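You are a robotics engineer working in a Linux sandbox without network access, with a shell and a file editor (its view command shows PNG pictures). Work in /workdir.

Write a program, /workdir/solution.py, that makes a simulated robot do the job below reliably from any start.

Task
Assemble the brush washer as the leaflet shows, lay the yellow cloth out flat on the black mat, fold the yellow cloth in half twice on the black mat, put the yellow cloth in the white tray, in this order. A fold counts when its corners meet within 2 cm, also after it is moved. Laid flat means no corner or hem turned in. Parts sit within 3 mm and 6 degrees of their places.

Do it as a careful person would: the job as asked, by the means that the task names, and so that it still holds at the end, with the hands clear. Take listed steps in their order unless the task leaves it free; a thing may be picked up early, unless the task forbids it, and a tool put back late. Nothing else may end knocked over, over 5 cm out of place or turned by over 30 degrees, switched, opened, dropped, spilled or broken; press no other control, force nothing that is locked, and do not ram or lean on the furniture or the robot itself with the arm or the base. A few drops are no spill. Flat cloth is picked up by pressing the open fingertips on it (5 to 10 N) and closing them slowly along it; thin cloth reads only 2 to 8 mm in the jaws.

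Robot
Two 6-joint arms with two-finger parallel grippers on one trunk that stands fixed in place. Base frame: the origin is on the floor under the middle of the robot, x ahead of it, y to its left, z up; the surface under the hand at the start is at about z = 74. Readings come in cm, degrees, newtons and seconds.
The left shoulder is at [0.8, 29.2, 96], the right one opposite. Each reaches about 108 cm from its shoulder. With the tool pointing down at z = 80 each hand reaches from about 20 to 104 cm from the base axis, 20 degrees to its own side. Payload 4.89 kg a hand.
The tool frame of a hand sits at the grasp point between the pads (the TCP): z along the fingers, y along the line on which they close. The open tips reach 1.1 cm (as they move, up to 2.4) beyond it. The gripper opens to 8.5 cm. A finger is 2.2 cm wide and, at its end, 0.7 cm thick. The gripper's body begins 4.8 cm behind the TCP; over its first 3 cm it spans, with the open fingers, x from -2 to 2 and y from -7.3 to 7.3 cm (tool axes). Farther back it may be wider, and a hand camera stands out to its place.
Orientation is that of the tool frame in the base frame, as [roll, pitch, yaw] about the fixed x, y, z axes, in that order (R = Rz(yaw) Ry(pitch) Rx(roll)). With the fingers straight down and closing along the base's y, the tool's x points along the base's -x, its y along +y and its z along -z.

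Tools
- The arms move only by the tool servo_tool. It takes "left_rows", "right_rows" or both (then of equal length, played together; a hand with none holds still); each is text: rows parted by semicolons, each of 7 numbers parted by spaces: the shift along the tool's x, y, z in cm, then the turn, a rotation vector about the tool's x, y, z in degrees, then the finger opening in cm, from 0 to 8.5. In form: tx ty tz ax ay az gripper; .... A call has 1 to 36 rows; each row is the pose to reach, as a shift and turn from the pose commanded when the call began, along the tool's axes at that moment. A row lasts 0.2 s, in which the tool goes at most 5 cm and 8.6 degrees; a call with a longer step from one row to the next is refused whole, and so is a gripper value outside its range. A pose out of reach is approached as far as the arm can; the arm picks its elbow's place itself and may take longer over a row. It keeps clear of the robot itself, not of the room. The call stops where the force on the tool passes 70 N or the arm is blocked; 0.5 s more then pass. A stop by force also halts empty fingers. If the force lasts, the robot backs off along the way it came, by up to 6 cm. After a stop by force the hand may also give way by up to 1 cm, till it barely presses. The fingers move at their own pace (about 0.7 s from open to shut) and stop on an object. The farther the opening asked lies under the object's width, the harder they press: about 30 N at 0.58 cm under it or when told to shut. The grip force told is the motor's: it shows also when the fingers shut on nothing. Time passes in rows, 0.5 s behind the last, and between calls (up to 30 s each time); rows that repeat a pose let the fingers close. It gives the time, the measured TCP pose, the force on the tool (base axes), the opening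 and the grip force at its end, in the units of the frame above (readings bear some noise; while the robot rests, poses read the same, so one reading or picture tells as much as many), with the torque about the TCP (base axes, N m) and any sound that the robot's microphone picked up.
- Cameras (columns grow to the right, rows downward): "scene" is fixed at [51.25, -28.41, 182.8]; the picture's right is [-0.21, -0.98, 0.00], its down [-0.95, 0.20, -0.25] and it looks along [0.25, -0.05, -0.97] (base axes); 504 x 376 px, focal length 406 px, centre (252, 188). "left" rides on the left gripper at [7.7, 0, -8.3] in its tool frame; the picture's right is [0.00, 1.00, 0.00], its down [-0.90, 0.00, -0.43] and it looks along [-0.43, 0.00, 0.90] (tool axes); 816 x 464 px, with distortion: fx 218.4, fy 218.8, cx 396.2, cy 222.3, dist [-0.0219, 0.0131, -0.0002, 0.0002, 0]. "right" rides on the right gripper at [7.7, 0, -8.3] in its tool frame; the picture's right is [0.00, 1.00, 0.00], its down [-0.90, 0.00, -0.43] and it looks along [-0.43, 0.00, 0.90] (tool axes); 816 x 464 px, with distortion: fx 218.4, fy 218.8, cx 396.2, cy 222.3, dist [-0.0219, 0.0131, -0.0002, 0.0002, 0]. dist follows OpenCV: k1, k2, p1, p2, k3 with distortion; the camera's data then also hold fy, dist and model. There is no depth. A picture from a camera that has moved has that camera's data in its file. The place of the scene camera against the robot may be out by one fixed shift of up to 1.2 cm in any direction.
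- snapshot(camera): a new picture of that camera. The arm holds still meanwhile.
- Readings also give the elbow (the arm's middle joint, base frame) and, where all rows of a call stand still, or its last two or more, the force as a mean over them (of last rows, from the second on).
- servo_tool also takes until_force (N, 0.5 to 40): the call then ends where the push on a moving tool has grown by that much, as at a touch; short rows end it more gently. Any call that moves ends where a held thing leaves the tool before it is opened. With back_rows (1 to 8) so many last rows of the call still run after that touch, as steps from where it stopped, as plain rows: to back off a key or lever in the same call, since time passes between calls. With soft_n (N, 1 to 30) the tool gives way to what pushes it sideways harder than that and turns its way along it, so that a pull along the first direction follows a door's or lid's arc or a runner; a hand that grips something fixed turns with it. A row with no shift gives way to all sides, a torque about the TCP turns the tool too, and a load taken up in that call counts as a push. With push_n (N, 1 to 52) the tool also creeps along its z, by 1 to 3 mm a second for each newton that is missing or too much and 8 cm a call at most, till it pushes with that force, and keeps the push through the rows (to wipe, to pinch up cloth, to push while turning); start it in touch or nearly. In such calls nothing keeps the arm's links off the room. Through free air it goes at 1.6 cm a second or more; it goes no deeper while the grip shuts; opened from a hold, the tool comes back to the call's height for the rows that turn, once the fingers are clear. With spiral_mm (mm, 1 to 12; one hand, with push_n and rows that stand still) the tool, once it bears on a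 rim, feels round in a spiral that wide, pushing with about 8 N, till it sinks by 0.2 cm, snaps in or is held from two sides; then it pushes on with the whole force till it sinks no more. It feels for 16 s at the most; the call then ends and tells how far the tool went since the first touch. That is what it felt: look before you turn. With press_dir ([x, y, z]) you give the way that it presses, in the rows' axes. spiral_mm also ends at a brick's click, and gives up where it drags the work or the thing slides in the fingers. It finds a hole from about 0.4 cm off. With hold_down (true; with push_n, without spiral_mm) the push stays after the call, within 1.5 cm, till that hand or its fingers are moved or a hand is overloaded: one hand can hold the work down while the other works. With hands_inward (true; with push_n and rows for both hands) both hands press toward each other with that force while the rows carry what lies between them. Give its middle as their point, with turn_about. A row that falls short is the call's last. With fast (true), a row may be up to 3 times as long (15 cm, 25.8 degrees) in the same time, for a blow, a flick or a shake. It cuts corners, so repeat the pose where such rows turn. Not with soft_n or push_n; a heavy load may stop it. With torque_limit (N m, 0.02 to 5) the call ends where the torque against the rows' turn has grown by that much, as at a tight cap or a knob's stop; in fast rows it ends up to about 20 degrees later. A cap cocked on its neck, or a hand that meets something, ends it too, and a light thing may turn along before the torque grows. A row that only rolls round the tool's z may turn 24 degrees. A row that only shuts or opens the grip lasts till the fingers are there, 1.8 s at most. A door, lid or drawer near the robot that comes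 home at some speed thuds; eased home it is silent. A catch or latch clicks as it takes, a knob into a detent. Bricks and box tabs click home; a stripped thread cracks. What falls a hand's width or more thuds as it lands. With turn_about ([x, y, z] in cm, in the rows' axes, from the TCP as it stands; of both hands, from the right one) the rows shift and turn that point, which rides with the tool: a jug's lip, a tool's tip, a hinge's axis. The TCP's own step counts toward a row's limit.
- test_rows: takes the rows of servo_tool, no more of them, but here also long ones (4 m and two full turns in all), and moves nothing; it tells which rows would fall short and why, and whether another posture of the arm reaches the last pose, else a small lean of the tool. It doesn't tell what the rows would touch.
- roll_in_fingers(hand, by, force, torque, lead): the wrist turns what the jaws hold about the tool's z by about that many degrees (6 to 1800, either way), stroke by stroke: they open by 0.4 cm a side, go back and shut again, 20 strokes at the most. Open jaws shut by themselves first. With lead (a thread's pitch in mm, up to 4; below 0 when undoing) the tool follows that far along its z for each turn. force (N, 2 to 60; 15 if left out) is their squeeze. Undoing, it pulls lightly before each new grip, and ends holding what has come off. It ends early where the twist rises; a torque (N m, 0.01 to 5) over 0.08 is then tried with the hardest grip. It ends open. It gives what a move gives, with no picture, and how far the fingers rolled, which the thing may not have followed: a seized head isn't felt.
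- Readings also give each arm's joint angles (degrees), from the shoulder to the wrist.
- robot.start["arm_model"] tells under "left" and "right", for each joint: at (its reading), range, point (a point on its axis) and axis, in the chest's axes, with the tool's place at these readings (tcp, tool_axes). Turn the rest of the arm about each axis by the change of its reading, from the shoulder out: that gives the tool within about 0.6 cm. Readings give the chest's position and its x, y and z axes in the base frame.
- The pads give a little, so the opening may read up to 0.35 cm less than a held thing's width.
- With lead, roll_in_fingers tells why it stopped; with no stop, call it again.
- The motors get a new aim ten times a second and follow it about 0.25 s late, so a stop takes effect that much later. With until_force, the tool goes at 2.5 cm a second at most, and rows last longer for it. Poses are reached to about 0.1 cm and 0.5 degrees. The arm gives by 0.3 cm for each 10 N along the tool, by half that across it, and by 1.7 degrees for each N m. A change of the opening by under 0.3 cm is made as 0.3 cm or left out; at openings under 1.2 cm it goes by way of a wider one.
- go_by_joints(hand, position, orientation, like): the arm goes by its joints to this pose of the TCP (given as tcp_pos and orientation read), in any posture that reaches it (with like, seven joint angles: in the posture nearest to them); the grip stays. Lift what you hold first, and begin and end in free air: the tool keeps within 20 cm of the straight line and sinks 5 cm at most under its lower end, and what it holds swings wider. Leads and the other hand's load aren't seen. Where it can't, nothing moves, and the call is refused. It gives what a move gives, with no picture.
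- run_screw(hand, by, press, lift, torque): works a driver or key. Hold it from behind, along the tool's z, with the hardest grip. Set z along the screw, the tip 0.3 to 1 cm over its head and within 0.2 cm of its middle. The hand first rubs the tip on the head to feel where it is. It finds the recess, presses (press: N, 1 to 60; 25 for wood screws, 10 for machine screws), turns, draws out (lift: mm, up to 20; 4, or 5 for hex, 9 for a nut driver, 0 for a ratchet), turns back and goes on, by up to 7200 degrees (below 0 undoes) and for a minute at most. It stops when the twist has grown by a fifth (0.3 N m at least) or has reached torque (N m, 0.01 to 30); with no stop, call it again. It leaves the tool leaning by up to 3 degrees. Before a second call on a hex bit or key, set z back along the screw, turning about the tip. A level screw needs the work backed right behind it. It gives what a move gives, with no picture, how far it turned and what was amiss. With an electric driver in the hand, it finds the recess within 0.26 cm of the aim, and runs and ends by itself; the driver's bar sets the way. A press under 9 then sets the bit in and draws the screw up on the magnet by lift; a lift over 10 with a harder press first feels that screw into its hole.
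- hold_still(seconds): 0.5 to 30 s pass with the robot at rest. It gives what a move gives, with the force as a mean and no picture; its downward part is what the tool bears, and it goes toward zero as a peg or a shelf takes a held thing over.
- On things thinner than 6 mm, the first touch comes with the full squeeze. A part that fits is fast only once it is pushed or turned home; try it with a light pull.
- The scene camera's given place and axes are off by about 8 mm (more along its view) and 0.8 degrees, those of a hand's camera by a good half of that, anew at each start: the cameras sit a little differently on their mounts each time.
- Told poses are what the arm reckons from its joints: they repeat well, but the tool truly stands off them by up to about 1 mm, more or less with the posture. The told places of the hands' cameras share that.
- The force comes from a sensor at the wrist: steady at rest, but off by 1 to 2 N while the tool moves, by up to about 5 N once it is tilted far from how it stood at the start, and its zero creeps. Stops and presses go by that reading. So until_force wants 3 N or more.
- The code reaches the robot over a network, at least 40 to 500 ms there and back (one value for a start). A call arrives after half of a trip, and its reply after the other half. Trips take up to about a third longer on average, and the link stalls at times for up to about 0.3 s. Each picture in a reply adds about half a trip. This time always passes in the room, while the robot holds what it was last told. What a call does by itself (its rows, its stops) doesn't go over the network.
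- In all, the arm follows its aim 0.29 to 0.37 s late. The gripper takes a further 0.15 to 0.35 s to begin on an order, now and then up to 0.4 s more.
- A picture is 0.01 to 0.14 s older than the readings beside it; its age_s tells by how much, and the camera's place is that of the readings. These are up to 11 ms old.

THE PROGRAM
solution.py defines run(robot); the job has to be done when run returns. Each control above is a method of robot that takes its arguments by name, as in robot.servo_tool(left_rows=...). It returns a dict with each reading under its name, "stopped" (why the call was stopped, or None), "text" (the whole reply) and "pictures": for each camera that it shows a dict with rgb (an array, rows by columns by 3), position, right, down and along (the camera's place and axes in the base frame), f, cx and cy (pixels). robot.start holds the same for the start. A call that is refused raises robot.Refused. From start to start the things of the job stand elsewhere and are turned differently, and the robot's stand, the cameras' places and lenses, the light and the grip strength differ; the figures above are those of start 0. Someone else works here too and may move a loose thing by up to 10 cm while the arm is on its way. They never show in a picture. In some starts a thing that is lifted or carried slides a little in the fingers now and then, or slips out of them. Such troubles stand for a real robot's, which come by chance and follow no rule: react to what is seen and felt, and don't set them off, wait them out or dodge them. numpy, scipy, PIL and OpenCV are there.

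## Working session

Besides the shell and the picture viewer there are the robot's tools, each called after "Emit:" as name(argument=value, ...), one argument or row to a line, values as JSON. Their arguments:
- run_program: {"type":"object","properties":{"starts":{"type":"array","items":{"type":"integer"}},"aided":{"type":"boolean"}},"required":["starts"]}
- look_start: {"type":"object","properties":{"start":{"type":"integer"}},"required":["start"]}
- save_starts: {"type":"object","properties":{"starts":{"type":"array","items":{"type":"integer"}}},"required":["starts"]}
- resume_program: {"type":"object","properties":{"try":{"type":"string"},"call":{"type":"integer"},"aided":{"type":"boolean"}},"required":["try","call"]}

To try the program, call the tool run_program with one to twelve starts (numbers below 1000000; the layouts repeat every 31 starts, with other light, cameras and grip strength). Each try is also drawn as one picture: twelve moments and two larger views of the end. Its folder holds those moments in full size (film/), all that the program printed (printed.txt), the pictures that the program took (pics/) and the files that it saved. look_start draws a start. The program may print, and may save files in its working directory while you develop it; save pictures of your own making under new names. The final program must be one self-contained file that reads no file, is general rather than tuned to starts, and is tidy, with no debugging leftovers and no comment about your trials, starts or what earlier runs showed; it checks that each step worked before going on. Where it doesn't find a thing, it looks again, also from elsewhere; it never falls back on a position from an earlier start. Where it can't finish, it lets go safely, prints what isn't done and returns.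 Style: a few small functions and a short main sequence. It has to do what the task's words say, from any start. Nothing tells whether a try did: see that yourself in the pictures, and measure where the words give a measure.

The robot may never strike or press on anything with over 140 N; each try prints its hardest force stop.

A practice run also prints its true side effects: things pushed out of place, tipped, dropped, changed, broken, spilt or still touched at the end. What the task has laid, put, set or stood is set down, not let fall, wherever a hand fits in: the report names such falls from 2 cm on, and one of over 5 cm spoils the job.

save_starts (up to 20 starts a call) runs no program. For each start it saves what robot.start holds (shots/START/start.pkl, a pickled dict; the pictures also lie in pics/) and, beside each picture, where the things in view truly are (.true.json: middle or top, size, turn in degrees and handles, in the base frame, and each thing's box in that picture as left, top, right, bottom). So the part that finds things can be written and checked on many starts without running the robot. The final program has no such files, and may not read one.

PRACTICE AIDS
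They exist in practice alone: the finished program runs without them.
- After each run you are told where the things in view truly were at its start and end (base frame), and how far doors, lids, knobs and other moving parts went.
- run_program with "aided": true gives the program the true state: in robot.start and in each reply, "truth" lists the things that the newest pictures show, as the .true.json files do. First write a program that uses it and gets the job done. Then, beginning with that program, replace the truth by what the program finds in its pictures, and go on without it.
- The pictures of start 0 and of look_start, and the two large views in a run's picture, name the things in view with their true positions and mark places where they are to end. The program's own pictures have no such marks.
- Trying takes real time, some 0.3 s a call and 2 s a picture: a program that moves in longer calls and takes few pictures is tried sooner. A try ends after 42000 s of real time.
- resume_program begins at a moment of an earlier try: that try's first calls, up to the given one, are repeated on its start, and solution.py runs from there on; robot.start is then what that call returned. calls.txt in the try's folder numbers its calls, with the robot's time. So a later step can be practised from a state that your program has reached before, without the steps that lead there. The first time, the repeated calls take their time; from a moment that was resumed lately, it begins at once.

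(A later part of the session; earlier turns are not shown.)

```bash
cd /workdir; ls; wc -l src/*; cat src/00_head.py src/10_view.py src/15_rig.py
```

```text
__pycache__
dev
log.txt
pics
runs
shots
solution.py
src
start0
summ.py
summ2.py
viz
   45 src/00_head.py
  136 src/10_view.py
  169 src/15_rig.py
  138 src/20_parts_vision.py
  261 src/30_assembly.py
   56 src/40_cloth_vision.py
  156 src/50_pinch.py
  221 src/60_cloth.py
 1182 total
"""Assemble the brush washer, lay the cloth flat, fold it twice and put it in the tray.

Lengths are in cm and angles in degrees, in the base frame; a heading is an angle about z.
"""
import contextlib
import itertools

import cv2
import numpy as np
from scipy.optimize import least_squares
from scipy.spatial.transform import Rotation as Rot

LEFT, RIGHT = HANDS = ('left', 'right')
UP = np.array([0.0, 0.0, 1.0])
TABLE_Z = 74.0
MAT_Z = TABLE_Z + 0.2
MAT_SIZE = np.array([40.0, 42.0])


class Failed(Exception):
    """A step did not work out."""


def unit(heading):
    return np.array([np.cos(np.radians(heading)), np.sin(np.radians(heading)), 0.0])


def heading_of(v):
    return np.degrees(np.arctan2(v[1], v[0]))


def wrap(angle, period=360):
    return (angle + period / 2) % period - period / 2


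def spin(heading):
    return Rot.from_euler('z', heading, degrees=True)


def at_height(p, z):
    return np.array([p[0], p[1], z], float)


def apart(a, b):
    return np.hypot(a[0] - b[0], a[1] - b[1])


# ---------------------------------------------------------------- pictures

class View:
    """A hand camera's picture. `mount` holds the camera's shift and turn on its hand, and the arm's shift."""
    CLEAR_ROWS = 258

    def __init__(self, picture, mount):
        self.rgb = np.asarray(picture['rgb'], np.float32)
        self.told = np.array(picture['position'], float)
        self.told_axes = np.array([picture[k] for k in ('right', 'down', 'along')], float).T
        self.focal = np.array([picture['f'], picture['fy']])
        self.centre = np.array([picture['cx'], picture['cy']])
        self.dist = np.array(picture['dist'], float)
        self.mount = mount

    @property
    def eye(self):
        return self.told + self.told_axes @ self.mount[:3] + self.mount[6:]

    @property
    def axes(self):
        return self.told_axes @ Rot.from_rotvec(self.mount[3:6], degrees=True).as_matrix()

    def pixels(self, points):
        q = (np.asarray(points, float) - self.eye) @ self.axes
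        x, y = np.moveaxis(np.clip(q[..., :2] / np.maximum(q[..., 2:], 1e-3), -3, 3), -1, 0)
        k1, k2, p1, p2, k3 = self.dist
        r2 = x * x + y * y
        k = 1 + r2 * (k1 + r2 * (k2 + r2 * k3))
        bent = [x * k + 2 * p1 * x * y + p2 * (r2 + 2 * x * x), y * k + p1 * (r2 + 2 * y * y) + 2 * p2 * x * y]
        return np.stack(bent, -1) * self.focal + self.centre

    def clear(self, uv, margin=2):
        """Which pixels lie in the picture and clear of the open gripper."""
        u, v = uv[..., 0], uv[..., 1]
        return (u > margin) & (u < self.rgb.shape[1] - 1 - margin) & (v > margin) & (v < self.CLEAR_ROWS - margin)

    def colours(self, uv):
        return cv2.remap(self.rgb, uv.astype(np.float32), None, cv2.INTER_LINEAR)

    def normals(self, points, along):
        """Pixels of points on edges, and the edges' unit normals in the picture."""
        uv = self.pixels(points)
        t = self.pixels(points + 0.05 * along) - uv
        return uv, t[:, ::-1] * [1, -1] / (np.linalg.norm(t, axis=1, keepdims=True) + 1e-9)

    def profiles(self, uv, normals, reach):
        offsets = np.arange(-reach, reach + 0.1, 0.5)
        return offsets, self.colours(uv[:, None] + offsets[:, None] * normals[:, None])


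class Plan:
    """A square-celled map of a level plane; rows run along x and columns along y."""

    def __init__(self, low, high, z, cell):
        self.low, self.cell = np.array(low[:2], float), cell
        x, y = np.meshgrid(np.arange(low[0], high[0], cell), np.arange(low[1], high[1], cell), indexing='ij')
        self.points = np.stack([x, y, np.full_like(x, z)], -1)

    def draw(self, view):
        uv = view.pixels(self.points)
        return view.colours(uv), view.clear(uv)


def peaks(strength, offsets):
    """Offset of each row's highest value, to a fraction of a step."""
    k = np.clip(strength.argmax(1), 1, strength.shape[1] - 2)
    a, b, c = (strength[np.arange(len(k)), k + i] for i in (-1, 0, 1))
    return offsets[k] + np.clip((a - c) / (2 * (a - 2 * b + c) - 1e-9), -1, 1) * (offsets[1] - offsets[0])


def mat_rim(mat, eye=None):
    """Points round the mat (x, y, heading), with the rim's direction and the outward direction at each."""
    points, along, outward = [], [], []
    for k in range(4):
        out, side = unit(mat[2] + 90 * k), unit(mat[2] + 90 * k + 90)
        middle = at_height(mat, MAT_Z) + out * MAT_SIZE[k % 2] / 2
        if eye is not None and (eye - middle) @ out > 0:
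            middle[2] = TABLE_Z
        s = np.linspace(-0.48, 0.48, 40) * MAT_SIZE[1 - k % 2]
        points.append(middle + s[:, None] * side)
        along += [side] * len(s)
        outward += [out] * len(s)
    return np.vstack(points), np.array(along), np.array(outward)


def find_mat(view):
    """The mat's rough place: the rectangle that is darkest inside its rim and brightest outside."""
    plan = Plan((40, -85), (125, 20), MAT_Z, 0.5)
    rgb, seen = plan.draw(view)
    light = np.log(rgb.min(2) + 10)
    light = np.where(seen, light - np.median(light[seen]), 0).astype(np.float32)
    best = (0.3, None)
    for turn in range(-44, 46, 2):
        points, _, outward = mat_rim((0, 0, turn))
        kernel = np.zeros((129, 129), np.float32)
        for side in (-1, 1):
            np.add.at(kernel, tuple(np.rint((points + 0.8 * side * outward)[:, :2] / plan.cell + 64).astype(int).T), side)
        score = cv2.filter2D(light, -1, kernel / len(points), borderType=cv2.BORDER_CONSTANT)
        if score.max() > best[0]:
            best = (score.max(), np.append(plan.points.reshape(-1, 3)[score.argmax(), :2], turn))
    return best[1]


def rim_pixels(view, mat, reach):
    """Where the mat's rim shows: which rim points, their pixels and the rim's normals there."""
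    points, along, outward = mat_rim(mat, view.eye)
    uv, normals = view.normals(points, along)
    normals *= np.sign(((view.pixels(points + 0.05 * outward) - uv) * normals).sum(1))[:, None]
    offsets, rgb = view.profiles(uv, normals, reach + 2)
    light = rgb.mean(2)
    shift = peaks(light[:, 4:] - light[:, :-4], offsets[2:-2])
    uv = uv + shift[:, None] * normals
    inside, outside = (view.colours((uv + side * 3 * normals)[None])[0] for side in (-1, 1))
    good = view.clear(uv, 5) & (abs(shift) < reach - 0.5) & (outside.min(1) > 1.4 * inside.max(1) + 10)
    return good, uv[good], normals[good]


def calibrate(views, mounts, mat):
    """Fit both cameras' mounts and the mat's place to the mat's rim in all views; returns the mat."""
    def misfit(x, found):
        mounts[LEFT][:], mounts[RIGHT][:] = x[3:12], x[12:]
        errors = [((view.pixels(mat_rim(x[:3], view.eye)[0][good]) - uv) * normals).sum(1)
                  for view, (good, uv, normals) in zip(views, found)]
        return np.concatenate(errors + [x[3:] * np.tile([1, 1, 1, 1.5, 1.5, 1.5, 3, 3, 4], 2)])

    x = np.concatenate([mat, mounts[LEFT], mounts[RIGHT]])
    for reach in (12, 5, 3):
        found = [rim_pixels(view, x[:3], reach) for view in views]
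        x = least_squares(misfit, x, args=(found,), loss='cauchy', f_scale=reach / 6).x
        errors = misfit(x, found)
    if len(errors) < 40 * len(views) or np.median(abs(errors)) > 0.6:
        raise Failed('the cameras could not be set against the mat')
    return x[:3]


# ---------------------------------------------------------------- moving the hands

SHOULDER = {LEFT: np.array([6.0, 42.0, 96.0]), RIGHT: np.array([6.0, -42.0, 96.0])}
FINGER = 2.37
FULL_STRETCH, FULL_ROLL = 80.0, 170.0
FREE_Z = TABLE_Z + 12


def tilt(lean):
    return Rot.from_rotvec([lean[1], -lean[0], 0], degrees=True)


class Pose:
    """A hand's pose: where its shut fingertips are, the heading of its camera's side, and its opening.

    `lean` is a level vector, in degrees, toward which the fingers are tipped from straight down.
    """

    def __init__(self, tip, heading, lean=(0, 0, 0), opening=0.0):
        self.tip, self.heading, self.lean, self.opening = np.array(tip, float), heading, np.array(lean, float), opening
        self.rotation = tilt(self.lean) * Rot.from_euler('xz', [180, heading], degrees=True)
        x, _, z = self.rotation.as_matrix().T
        self.tcp = self.tip - FINGER * z + 1.1 * abs(x[2]) * UP

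    @staticmethod
    def of(tcp, rotation, opening):
        x, _, z = rotation.as_matrix().T
        lean = np.degrees(np.arccos(np.clip(-z[2], -1, 1))) * unit(heading_of(z))
        return Pose(tcp + FINGER * z - 1.1 * abs(x[2]) * UP, heading_of(tilt(lean).inv().apply(x)), lean, opening)

    def but(self, **changes):
        return Pose(**{**{k: getattr(self, k) for k in ('tip', 'heading', 'lean', 'opening')}, **changes})

    def moved(self, shift):
        return self.but(tip=self.tip + shift)

    def backed(self, distance):
        return self.moved(self.rotation.apply([0, 0, -distance]))

    def tipped(self, lean):
        turned = Pose.of(self.tcp, tilt(lean) * self.rotation, self.opening)
        return turned.but(tip=self.tip, heading=self.heading + wrap(turned.heading - self.heading))

    def toward(self, goal, share):
        mixed = (getattr(self, k) * (1 - share) + getattr(goal, k) * share for k in ('tip', 'heading', 'lean'))
        return Pose(*mixed, goal.opening)


def arm_at(hand, pose):
    """How far the arm is stretched, how far its wrist is rolled, and the camera's heading with no roll."""
    x, _, z = pose.rotation.as_matrix().T
    wrist = pose.tcp - 24.2 * z - SHOULDER[hand]
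    swing = heading_of(wrist) + np.degrees(np.arcsin(13.4 / np.hypot(*wrist[:2]))) * (1 if hand == LEFT else -1)
    link = np.cross(z, unit(swing + 90))
    link /= np.linalg.norm(link)
    forearm = wrist - 10 * link
    return np.hypot(forearm @ unit(swing), forearm[2]), heading_of([-x @ link, np.cross(link, x) @ z]), swing + 180


def reaches(hand, pose):
    stretch, roll, _ = arm_at(hand, pose)
    return stretch < FULL_STRETCH and abs(roll) < FULL_ROLL


def suited(hand, pose, toward=None, spare=0):
    """The pose leaned outward as far as the reach asks, with its heading counted as the wrist rolls."""
    toward = heading_of(pose.tip - SHOULDER[hand]) if toward is None else toward
    for extra in range(50):
        leaned = pose.but(lean=pose.lean + extra * unit(toward))
        stretch, roll, home = arm_at(hand, leaned)
        if stretch + spare < FULL_STRETCH + 0.6:
            return leaned.but(heading=home + roll + wrap(pose.heading - home - roll))
    raise Failed(f'the {hand} hand cannot reach {pose.tip.round()}')


def other(hand):
    return LEFT if hand == RIGHT else RIGHT


class Rig:
    """The robot, with its latest readings and what is known about its cameras."""

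    def __init__(self, robot):
        self.robot, self.readings = robot, robot.start
        self.mounts = {hand: np.zeros(9) for hand in HANDS}
        self.opening = {hand: float(np.clip(self.width(hand), 0, 8.5)) for hand in HANDS}

    def width(self, hand):
        return self.readings[hand + '_grip_width']

    def wrench(self, hand):
        return np.array([self.readings[hand + '_ft_force'], self.readings[hand + '_moment']])

    def pose(self, hand):
        rotation = Rot.from_euler('xyz', self.readings[hand + '_orientation'], degrees=True)
        return Pose.of(self.readings[hand + '_tcp_pos'] + self.mounts[hand][6:], rotation, self.opening[hand])

    def look(self, hand):
        return View(self.robot.snapshot(camera=hand)['pictures'][hand], self.mounts[hand])

    def play(self, rows, **options):
        """One call through a list of poses for each hand; returns why it was stopped, if it was."""
        for hand, poses in rows.items():
            now = self.pose(hand)
            back = now.rotation.inv()
            numbers = [(*back.apply(p.tcp - now.tcp), *(back * p.rotation).as_rotvec(degrees=True), p.opening)
                       for p in poses]
            options[hand + '_rows'] = ';'.join(' '.join(f'{n:.3f}' for n in row) for row in numbers)
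        try:
            self.readings = self.robot.servo_tool(**options)
        except self.robot.Refused as refusal:
            raise Failed(f'a move was refused: {refusal}')
        self.opening.update({hand: poses[-1].opening for hand, poses in rows.items()})
        return self.readings['stopped']

    def go(self, *ways, step=4.5, settle=0, **options):
        """Go through the ways, each a pose for every hand that moves; returns whether an awaited touch came."""
        last = {hand: suited(hand, self.pose(hand)) for hand in ways[0]}
        rows = []
        for way in ways:
            goal = {hand: suited(hand, way[hand]) for hand in last}
            turn = max(abs(goal[h].heading - last[h].heading) + np.linalg.norm(goal[h].lean - last[h].lean) for h in last)
            shift = max(np.linalg.norm(goal[h].tip - last[h].tip) for h in last)
            count = int(max(turn / 8, shift / step)) + 1
            rows += [{h: last[h].toward(goal[h], (k + 1) / count) for h in last} for k in range(count)]
            last = goal
        rows += [last] * settle
        for part in (rows[k:k + 36] for k in range(0, len(rows), 36)):
            stopped = self.play({hand: [row[hand] for row in part] for hand in last}, **options)
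            if stopped and 'as much as was asked' in stopped:
                return True
            if stopped or max(np.linalg.norm(self.pose(h).tip - part[-1][h].tip) for h in last) > 1.5:
                raise Failed(stopped or 'a hand fell short of its pose')
        return False

    def travel(self, goals):
        """Rise, cross over above everything on the table, and come to rest at the goals."""
        now = {hand: self.pose(hand) for hand in goals}
        high = [{h: pose.but(tip=at_height(pose.tip, max(pose.tip[2], FREE_Z))) for h, pose in way.items()}
                for way in (now, goals)]
        self.go(*high, goals, settle=2)

    def look_from(self, hand, tip, heading, lean=(0, 0, 0)):
        self.travel({hand: Pose(tip, heading, lean, 8.5), other(hand): PARKED[other(hand)]})
        return self.look(hand)

    def set_opening(self, hand, opening):
        self.play({hand: [self.pose(hand).but(opening=opening)] * 2})


PARKED = {LEFT: Pose((52, 38, 98), 160, opening=8.5), RIGHT: Pose((60, -55, 98), 190, opening=8.5)}


def survey(rig):
    """Find the mat and set both cameras against it; returns the mat and the views of the parts beside it."""
    for place in ((79, -33, 100), (72, -20, 108), (72, -48, 108)):
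        views = [rig.look_from(RIGHT, place, 180)]
        mat = find_mat(views[0])
        if mat is not None:
            break
    else:
        raise Failed('the black mat was not found')
    stops = [(RIGHT, -6, -6, 18, 100), (RIGHT, -4, 8, 23, 310), (RIGHT, -8, 26, 13, 190), (RIGHT, -8, 30, 15, 270),
             (RIGHT, 7, 30, 17, 250), (LEFT, 6, 34, 16, 90), (LEFT, -9, 34, 15, 90), (LEFT, -10, 28, 21, 20),
             (LEFT, -10, 20, 13, 110), (LEFT, -8, 26, 24, 190)]
    views += [rig.look_from(hand, (mat[0] + x, mat[1] + y, TABLE_Z + z), heading) for hand, x, y, z, heading in stops]
    return calibrate(views, rig.mounts, mat), views[4:8]
```

```bash
cd /workdir; cat src/40_cloth_vision.py src/50_pinch.py
```

```text
# ---------------------------------------------------------------- seeing the cloth

CLOTH = 29.3


def silhouette(view, centre, reach, z=MAT_Z + 0.15):
    """The outline of the largest yellow patch near a place, as points on the plane at height z."""
    plan = Plan(centre[:2] - reach, centre[:2] + reach, z, reach / 170)
    rgb, seen = plan.draw(view)
    red, green, blue = np.moveaxis(rgb, -1, 0)
    strength = (green - blue) * (seen & (green > 0.58 * red) & (blue < 0.62 * green))
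    yellow = strength > np.maximum(0.45 * cv2.dilate(strength, np.ones((7, 7))), 14)
    patches = cv2.findContours(cv2.morphologyEx(yellow.astype(np.uint8), cv2.MORPH_OPEN, np.ones((2, 2))),
                               cv2.RETR_EXTERNAL, cv2.CHAIN_APPROX_NONE)[0]
    patch = max(patches, key=cv2.contourArea, default=None)
    if patch is None or cv2.contourArea(patch) * plan.cell ** 2 < 2:
        raise Failed('the cloth is not in sight')
    return plan.points[patch[:, 0, 1], patch[:, 0, 0]]


def extreme(points, heading):
    """The point of an outline that lies farthest toward a heading."""
    ahead = points @ unit(heading)
    tip = points[ahead > ahead.max() - 0.25].mean(0)
    return tip + (ahead.max() - tip @ unit(heading)) * unit(heading)


def straight_edge(points, start, end):
    """The line that fits the middle of the outline between two of its points, as (a, b, c) of ax + by + c = 0."""
    along = unit(heading_of(end - start))
    share = (points - start) @ along / max(apart(start, end), 1)
    middle = points[(abs(share - 0.5) < 0.36) & (abs((points - start) @ np.cross(UP, along)) < 3), :2]
    if len(middle) < 5:
        middle = np.array([start, end + 0.1 * along])[:, :2]
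    dx, dy, x, y = cv2.fitLine(middle.astype(np.float32), cv2.DIST_HUBER, 0.1, 0.01, 0.01).ravel()
    return np.array([dy, -dx, dx * y - dy * x])


class Shape:
    """The cloth from above: its `tips`, and the `corners` where its straight edges would meet.

    Both run near left, near right, far right, far left; side k runs from corner k to the next.
    """

    def __init__(self, points):
        flat = points[:, :2].astype(np.float32)
        self.points, self.area = points, cv2.contourArea(flat)
        self.turn = wrap(cv2.minAreaRect(flat)[2], 90)
        self.outward = self.turn + np.array([135, 225, 315, 45])
        self.tips = np.array([extreme(points, heading) for heading in self.outward])
        edges = np.array([straight_edge(points, self.tips[k], self.tips[(k + 1) % 4]) for k in range(4)])
        self.corners = np.array([at_height(c / (c[2] + 1e-9), points[0, 2]) for c in np.cross(np.roll(edges, 1, 0), edges)])
        self.sides = np.linalg.norm(self.corners - np.roll(self.corners, -1, 0), axis=1)
        self.missing = np.array([(c - t) @ unit(h) for c, t, h in zip(self.corners, self.tips, self.outward)])


# ---------------------------------------------------------------- pinching the cloth

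LAYER = 0.22
FINGERTIP = 0.7


def shortfall(opening):
    """How far short of their shut length the fingers end at an opening."""
    return 0.027 * max(opening - 2.6, 0) * (opening - 0.4)


def sideways(hand, pose, spare=0):
    """The pose leaned as far as the reach asks, but only so that both fingertips stay level."""
    return suited(hand, pose, pose.heading + 180 * (unit(pose.heading) @ (pose.tip - SHOULDER[hand]) < 0), spare)


def camera_side(hand, place, closing, wish):
    """Of the two headings that close the fingers along a line, the one nearer to the wish that the wrist allows."""
    poses = [suited(hand, Pose(place, closing + turn)) for turn in (90, -90)]
    return min(poses, key=lambda pose: (abs(arm_at(hand, pose)[1]) > 165, abs(pose.heading - wish))).heading


class Grip:
    """Two fingertips set down `outer` and `inner` cm in from a corner or an edge; the inner one stays put.

    An outer finger that starts beside the cloth stands lower, on the mat, and so pushes all layers up.
    """

    def __init__(self, hand, point, inward, wish, outer=-1, inner=3.2, layers=1, corner=True, turn=0, lean=0):
        self.hand, self.point, self.inward, self.closing, self.corner = hand, point, inward, inward + turn, corner
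        self.inner, self.opening, self.layers = inner, inner - outer, layers
        self.rise = (0.11 + 0.06 * layers) * (outer < 0)
        self.camera = camera_side(hand, point, self.closing, wish)
        self.lean = sideways(hand, Pose(self.middle(0) + 2 * UP, self.camera, lean * unit(inward))).lean

    def middle(self, opening):
        return self.point + unit(self.inward) * (self.inner - opening / 2)

    def pose(self, opening, height=0):
        slope = self.rise / (max(opening, 2) + FINGERTIP)
        z = MAT_Z + self.layers * LAYER - slope * (opening + FINGERTIP) / 2 - shortfall(opening) + height
        return Pose(at_height(self.middle(max(opening, 0.4)), z), self.camera,
                    self.lean + np.degrees(slope) * unit(self.closing), opening)

    def aim(self, view):
        """Correct the grip's point from a close view."""
        points = silhouette(view, self.point, 8, MAT_Z + 0.7 * self.layers * LAYER)
        along, across = (abs((points - self.point) @ unit(self.inward + turn)) for turn in (0, 90))
        points = points[(along < 2.5) & (across < (1.8 if self.corner else 0.3))]
        if not len(points):
            raise Failed('the cloth has moved')
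        self.point = extreme(points, self.inward + 180)


class Ridge(Grip):
    """Both fingertips close along an edge onto a point of it, raising a ridge across the cloth."""

    def __init__(self, hand, point, inward, wish, layers=1, lean=0, inset=1.5):
        self.inset = inset
        super().__init__(hand, point, inward, wish, 0, 4, layers, corner=False, turn=90, lean=lean)

    def middle(self, opening):
        return self.point + self.inset * unit(self.inward)


def stroke(rig, grips, openings):
    """Press on the cloth and go through the openings; returns why it was stopped, if it was."""
    rows = {}
    for hand, grip in grips.items():
        height = rig.pose(hand).tip[2] - grip.pose(rig.width(hand)).tip[2]
        rows[hand] = [grip.pose(opening, height) for opening in openings]
    return rig.play(rows, push_n=8)


def load_on(rig, grip, unloaded):
    """Which fingertip bears the press: from -1 for the outer one alone to 1 for the inner one alone."""
    force, moment = rig.wrench(grip.hand) - unloaded
    along, across = unit(grip.closing), unit(grip.closing + 90)
    offset = -(100 * moment @ across + FINGER * force @ along) / max(force[2], 3)
    return np.clip(2 * offset / (grip.opening + FINGERTIP), -1, 1)


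def press(rig, grips, opening):
    """Set the open fingertips down, and tip the tools till both fingers bear."""
    rig.go({hand: grip.pose(opening, 1.0) for hand, grip in grips.items()}, settle=4)
    unloaded = {hand: rig.wrench(hand) for hand in grips}
    stroke(rig, grips, [opening] * 4)
    for change in (0.12, 0.09, 0.06, 0.03):
        stroke(rig, grips, [opening] * 3)
        loads = {grip: load_on(rig, grip, unloaded[hand]) for hand, grip in grips.items()}
        if max(map(abs, loads.values())) < 0.55:
            return
        for grip, load in loads.items():
            grip.rise += change * load


def pinch_once(rig, grips):
    """Press the open fingertips on the cloth, close them slowly along it, and lift a little."""
    opening = max(grip.opening for grip in grips.values())
    rig.travel({hand: grip.pose(opening).backed(6) for hand, grip in grips.items()})
    for hand, grip in grips.items():
        grip.aim(rig.look(hand))
    press(rig, grips, opening)
    for _ in range(3):
        if not stroke(rig, grips, [*np.arange(min(map(rig.width, grips)) - 0.4, 1.15, -0.4), 0, 0, 0]):
            break
    for _ in range(3):
        if not rig.play({hand: [grip.pose(0, height) for height in (0.7, 1.5)] for hand, grip in grips.items()}):
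            break


def pinch(rig, grips, least=0.09):
    for _ in range(3):
        pinch_once(rig, grips)
        grips = {hand: grip for hand, grip in grips.items() if rig.width(hand) < least}
        if not grips:
            return
        let_go(rig, {hand: grip.closing + 180 for hand, grip in grips.items()}, 4)
    raise Failed('the cloth could not be pinched up')


def pinch_pair(rig, grips):
    """Pinch with both hands: at once if they have room, else the nearer first, which then leans aside."""
    if apart(grips[LEFT].point, grips[RIGHT].point) > 26:
        return pinch(rig, grips)
    first, second = sorted(HANDS, key=lambda hand: grips[hand].point[0])
    rig.travel({second: PARKED[second]})
    pinch(rig, {first: grips[first]})
    rig.go({first: rig.pose(first).but(lean=24 * unit(heading_of(grips[second].point - grips[first].point)))})
    pinch(rig, {second: grips[second]})


def let_go(rig, outward, widest, aside=(0, 0, 0), **push):
    """Move each outer finger outward while the inner one stays, then lift; a push strokes the cloth flat."""
    if push:
        rig.play({hand: [rig.pose(hand)] * 2 for hand in outward}, **push)
    rows = {}
    for hand, heading in outward.items():
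        now, width = rig.pose(hand), max(rig.width(hand), 0.3)
        _, side, down = now.rotation.as_matrix().T
        side = side * np.sign(side @ unit(heading))
        rows[hand] = [now.moved(side * (opening - width) / 2 + down * shortfall(opening)).but(opening=opening)
                      for opening in np.linspace(1.3, widest, int(2 * widest) - 1)]
    rig.play(rows, **push)
    rig.go(*({hand: rig.pose(hand).moved(aside + z * UP) for hand in outward} for z in (0.3, 6)), step=2)


def iron(rig, point, outward, layers=1):
    """Hold the cloth down with one finger and stroke it flat with the other, out over a point of its outline."""
    place = at_height(point - 6.5 * unit(outward), MAT_Z + layers * LAYER)
    pose = Pose(place + 1.2 * UP, camera_side(RIGHT, place, outward, 180), 0.25 * unit(outward), 1.3)
    rig.travel({RIGHT: sideways(RIGHT, pose, 3)})
    rig.play({RIGHT: [rig.pose(RIGHT)] * 4}, push_n=5)
    let_go(rig, {RIGHT: outward}, 8.3, push_n=5)
```

```bash
cd /workdir; cat src/60_cloth.py
```

```text
# ---------------------------------------------------------------- spreading, folding and carrying the cloth

HANG = 31
VEE, DRAW = 18, 3.5
OVER_EDGE = ((-7, 17), (-7, 6), (8, 4), (14, 2), (15, 1))
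HOMEWARD = ((30, 15), (25, 11.5), (14, 8), (8, 1.6), (7, 1))


def inward_at(shape, corner):
    """The heading from a point of the outline into the cloth that lies round it."""
    ring = np.array([unit(heading) for heading in range(0, 360, 4)])
    outline = shape.points[:, :2].astype(np.float32)
    return heading_of(sum(v for v in ring if cv2.pointPolygonTest(outline, (corner + 5 * v)[:2].tolist(), False) > 0))


def pair(left, right, twists):
    """Both hands with their tips at two points and their wrists apart; the cameras face outward, turned by the twists."""
    axis = heading_of(right - left)
    lean = 1.2 * max(25 - apart(left, right), 0) * unit(axis)
    return {LEFT: Pose(left, axis + 180 - twists[0], lean), RIGHT: Pose(right, axis + twists[1], -lean)}


class Cloth:
    """The steps with the cloth. It is laid by drawing it up over the table's near edge, which smooths it."""

    def __init__(self, rig, mat):
        self.rig, self.mat = rig, at_height(mat, MAT_Z)
        self.near, self.left = mat[0] - MAT_SIZE[0] / 2, mat[1] + MAT_SIZE[1] / 2

    def look(self, centre=None, z=MAT_Z + 0.15):
        centre = self.mat + (-3, 2, 0) if centre is None else centre
        self.rig.travel({LEFT: Pose(self.mat + (-20, 44, 24), 110, opening=4),
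                         RIGHT: Pose(centre + (7, 0, 25), 180, (-8, 0, 0), 8.5)})
        return Shape(silhouette(self.rig.look(RIGHT), centre, 28, z))

    def check_held(self, hands=HANDS):
        if min(map(self.rig.width, hands)) < 0.09:
            raise Failed('the cloth slipped out of the fingers')

    def span(self):
        return apart(self.rig.pose(LEFT).tip, self.rig.pose(RIGHT).tip)

    def abreast(self, x, y, z, span, twists):
        left = np.array([self.near + x, y, MAT_Z + z])
        return {hand: sideways(hand, pose, 1.2) for hand, pose in pair(left, left - (0, span, 0), twists).items()}

    def hang(self, y, span):
        """Lift the held edge and swing it round till the cloth hangs from hands that are side by side."""
        left, right = self.rig.pose(LEFT), self.rig.pose(RIGHT)
        axis = heading_of(right.tip - left.tip)
        twists = np.array([wrap(axis + 180 - left.heading), wrap(right.heading - axis)])
        square, ways = 180 * np.round(twists / 180), []
        for share in np.linspace(0, 1, 5):
            tip = at_height(left.tip + (np.array([self.near + 7, y, 0]) - left.tip) * share, MAT_Z + HANG - 14 * (1 - share))
            ways.append(pair(tip, tip + span * unit(axis + wrap(-90 - axis) * share), twists + (square - twists) * share))
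        self.rig.go(*ways, step=3)
        self.check_held()
        return square

    def spread(self, grips):
        """Hang the cloth from two grips, pull its top edge taut and lay it on the mat."""
        rig, inset = self.rig, 0.7 * grips[LEFT].inner
        y, end = self.left - 2.5 - inset, CLOTH + 1.8 - inset
        pinch_pair(rig, grips)
        square = self.hang(y, np.clip(self.span(), 15, CLOTH - 2 * inset - 2))
        rig.go({RIGHT: rig.pose(RIGHT).moved((0, self.span() - 31, 0))}, step=0.4, until_force=3)
        span = self.span() - 0.5
        ways = [(-9, HANG, 0), (-9, 8, 0), (11.5, 4, -30), (end - 3, 2.5, -45), (end, 0.7, -45)]
        rig.go(*(self.abreast(x, y, z, span, square + twist) for x, z, twist in ways), step=2.5)
        let_go(rig, {LEFT: 45, RIGHT: -45}, grips[LEFT].inner + 0.8, push_n=5)

    def fetch(self, corner, inward):
        """With the right hand, draw a corner that the left hand cannot pinch upright nearer to it."""
        pinch(self.rig, {RIGHT: Grip(RIGHT, corner, inward, 230)})
        goal = self.rig.pose(RIGHT).but(tip=(self.near + 6, self.left - 5, MAT_Z + 0.7))
        self.rig.go({RIGHT: goal.moved(2 * UP)}, {RIGHT: goal}, step=2.5)
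        let_go(self.rig, {RIGHT: inward + 180}, 4, push_n=5)

    def open_out(self, shape):
        """Spread the cloth from two neighbouring corners of its outline."""
        if shape.area < 0.5 * CLOTH ** 2:
            left, right = extreme(shape.points, 125), extreme(shape.points, 235)
        else:
            left, right = shape.tips[[0, 3]]
        if not reaches(LEFT, Pose(left + 3 * unit(inward_at(shape, left)) + 2 * UP, 90)):
            return self.fetch(left, inward_at(shape, left))
        axis = heading_of(right - left)
        self.spread({LEFT: Grip(LEFT, left, inward_at(shape, left), axis + 180),
                     RIGHT: Grip(RIGHT, right, inward_at(shape, right), axis + 360)})

    def flatten(self):
        """Spread the cloth, edge after edge, till its outline is the whole square; returns that outline."""
        ironed = False
        for _ in range(9):
            try:
                shape = self.look()
                whole = shape.area > 0.95 * CLOTH ** 2 and shape.sides.min() > CLOTH - 0.8
                if whole and ironed and shape.missing.max() < 1.2:
                    return shape
                ironed = whole and not ironed
                if ironed:
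                    for corner, outward in zip(shape.corners, shape.outward):
                        iron(self.rig, corner, outward)
                else:
                    self.open_out(shape)
            except Failed as problem:
                print('Trying again:', problem)
                self.put_down()
        raise Failed('the cloth is not laid out flat')

    def put_down(self):
        """Draw whatever the hands still hold onto the mat and let go."""
        rig = self.rig
        shut = [hand for hand in HANDS if rig.opening[hand] == 0]
        holding = {hand: rig.pose(hand) for hand in shut if rig.width(hand) > 0.09}
        for hand in set(shut) - set(holding):
            rig.travel({hand: PARKED[hand]})
        if any(pose.tip[2] > MAT_Z + 4 or pose.tip[0] < self.near for pose in holding.values()):
            span = self.span() if len(holding) == 2 else 25
            y = self.left - (-8 if LEFT not in holding else 5 if RIGHT in holding else 12)
            for x, z in ((-7, HANG), (-7, 8), (27, 3), (28, 1)):
                left = np.array([self.near + x, y, MAT_Z + z])
                way = pair(left, left - (0, span, 0), (0, 0))
                with contextlib.suppress(Failed):
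                    rig.go({hand: way[hand] for hand in holding}, step=2.5)
        if holding:
            let_go(rig, dict.fromkeys(holding, 0), 4)

    def fold(self, y, path, slant=0):
        """Lift the cloth by both ends of its middle line, so that it hangs doubled, and lay it down like that."""
        rig = self.rig
        held = {hand: rig.pose(hand) for hand in HANDS}
        start = held[LEFT].tip
        turn = wrap(-90 - heading_of(held[RIGHT].tip - start))

        def hands(left, share=1):
            swing = spin(share * turn)
            return {hand: Pose(left + swing.apply(pose.tip - start) * (0.99, 0.99, 0), pose.heading + share * turn,
                               swing.apply(pose.lean)).tipped(share * slant * unit(0)) for hand, pose in held.items()}

        ways = [np.array([self.near + x, y, MAT_Z + z]) for x, z in path]
        top = at_height(start, ways[0][2])
        rig.go(*(hands(top + (ways[0] - top) * share ** 2, share) for share in (0, 0.25, 0.5, 0.75)), *map(hands, ways), step=2.2)
        self.check_held()
        let_go(rig, {LEFT: 0, RIGHT: 0}, 3.5, -slant / 10 * unit(0))
        return self.look()

    def first_fold(self, shape):
        left, right = (shape.corners[[0, 1]] + shape.corners[[3, 2]]) / 2
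        axis = heading_of(right - left)
        pinch(self.rig, {LEFT: Ridge(LEFT, left, axis, 90), RIGHT: Ridge(RIGHT, right, axis + 180, 270)})
        return self.fold(self.left - 4, OVER_EDGE)

    def second_fold(self, shape):
        """Draw the strip by the middle of its fold till both layers rise in a ridge; the other hand takes that."""
        rig, (near, far) = self.rig, (shape.corners[[0, 3]] + shape.corners[[1, 2]]) / 2
        axis = heading_of(far - near)
        fold = Ridge(RIGHT, far, axis + 180, 180, 2, VEE)
        pinch(rig, {RIGHT: fold}, 0.28)
        rig.go({RIGHT: fold.pose(0, 2.5).moved(2 * unit(axis))}, {RIGHT: fold.pose(0, 3).moved(DRAW * unit(axis))}, step=0.7)
        hem = Ridge(LEFT, fold.point + (DRAW - CLOTH / 2) * unit(axis), axis, 180, 2, VEE)
        rig.travel({LEFT: hem.pose(6).backed(6)})
        offsets = silhouette(rig.look(LEFT), hem.point, 9) - hem.point
        along, across = offsets @ unit(axis), offsets @ unit(axis + 90)
        hem.point += np.median([0, *along[(abs(along) < 3) & (abs(abs(across) - 5.5) < 1)]]) * unit(axis)
        rig.go({LEFT: hem.pose(6, 0.6)}, step=1)
        rig.play({LEFT: [hem.pose(opening, 0.6) for opening in (*np.linspace(5.3, 1.2, 7), 0, 0, 0)]})
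        return self.fold(self.left - 5, *LAY)

    def find_tray(self):
        middle = self.mat + (0, -36, 0)
        views = [self.rig.look_from(RIGHT, middle + offset, heading)
                 for offset, heading in (((6, 3, 24), 180), ((-3, 3, 24), 100), ((-8, 3, 24), 20))]
        confidence, position, rotation = find_part(TRAY, views, middle[:2] - (16, 10), middle[:2] + (16, 12))
        if confidence < 0.4:
            raise Failed('the white tray was not found')
        return position, wrap(heading_of(rotation.apply(unit(0))), 90)

    def drag(self, grip, tray, turn, stops, rest):
        """Draw the gripped packet low through the stops (place, heading) and let go of it in the tray."""
        rig, now = self.rig, self.rig.pose(RIGHT)
        ways = []
        for place, heading, z in stops:
            lean = np.degrees(np.arcsin(np.clip((self.mat[1] - 34 - place[1]) / 26.5, 0, 1)))
            ways.append({RIGHT: Pose(at_height(place, MAT_Z + z), now.heading + wrap(heading - grip.inward - 180), lean * unit(-90))})
        rig.go(*ways, step=1.5)
        let_go(rig, {RIGHT: stops[-1][1]}, grip.inner + 0.5, rest * unit(stops[-1][1]))
        return self.look(tray + (-3, 5, 0), MAT_Z + 0.7)

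    def by_corner(self, shape, k, inner):
        tray, turn = self.find_tray()
        grip = Grip(RIGHT, shape.tips[k], shape.outward[k] + 180, 225 if k == 2 else 135, -1, inner, layers=4)
        pinch(self.rig, {RIGHT: grip}, 0.15)
        start, out = self.rig.pose(RIGHT).tip, turn - 45
        end = tray + (10.3 - inner) * unit(out)
        entry = end - 24 * unit(out - 10)
        first = heading_of(entry - start)
        stops = [(start + 2.5 * unit(shape.outward[k]), shape.outward[k], 3), ((start + entry) / 2, (first + wrap(shape.outward[k])) / 2, 4),
                 (entry, (first + out) / 2, 5), (end - 8 * unit(out - 5), out - 5, 4), (end - 2 * unit(out), out, 2), (end, out, 1.0)]
        return self.drag(grip, tray, turn, stops, 0)

    def by_edge(self, shape, inner):
        tray, turn = self.find_tray()
        grip = Grip(RIGHT, shape.corners[1:3].mean(0), shape.turn + 90, 180, -1, inner, layers=4, corner=False)
        pinch(self.rig, {RIGHT: grip}, 0.15)
        start, out = self.rig.pose(RIGHT).tip, turn - 90
        end = tray + (7.3 - inner) * unit(out)
        entry = end - 20 * unit(out)
        stops = [(start + 2.5 * unit(shape.turn - 90), shape.turn - 90, 4), ((start + entry) / 2, heading_of(entry - start) / 2 - 45, 5),
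                 (entry, out, 6), (end - 8 * unit(out), out, 4.5), (end - 2 * unit(out), out, 2), (end, out, 1.0)]
        return self.drag(grip, tray, turn, stops, 0)

    def pat(self, shape, PAT=12):
        """Press the stack of corners down."""
        rig, place = self.rig, shape.tips[0] - 1.2 * unit(shape.outward[0])
        rig.travel({RIGHT: Pose(place + 2.5 * UP, shape.outward[0] - 90, PAT * unit(-90))})
        rig.play({RIGHT: [rig.pose(RIGHT)] * 14}, push_n=8)
        rig.go({RIGHT: rig.pose(RIGHT).moved(4 * UP)}, step=1)
        return self.look(shape.corners.mean(0) + (-3, 5, 0), MAT_Z + 0.7)
```

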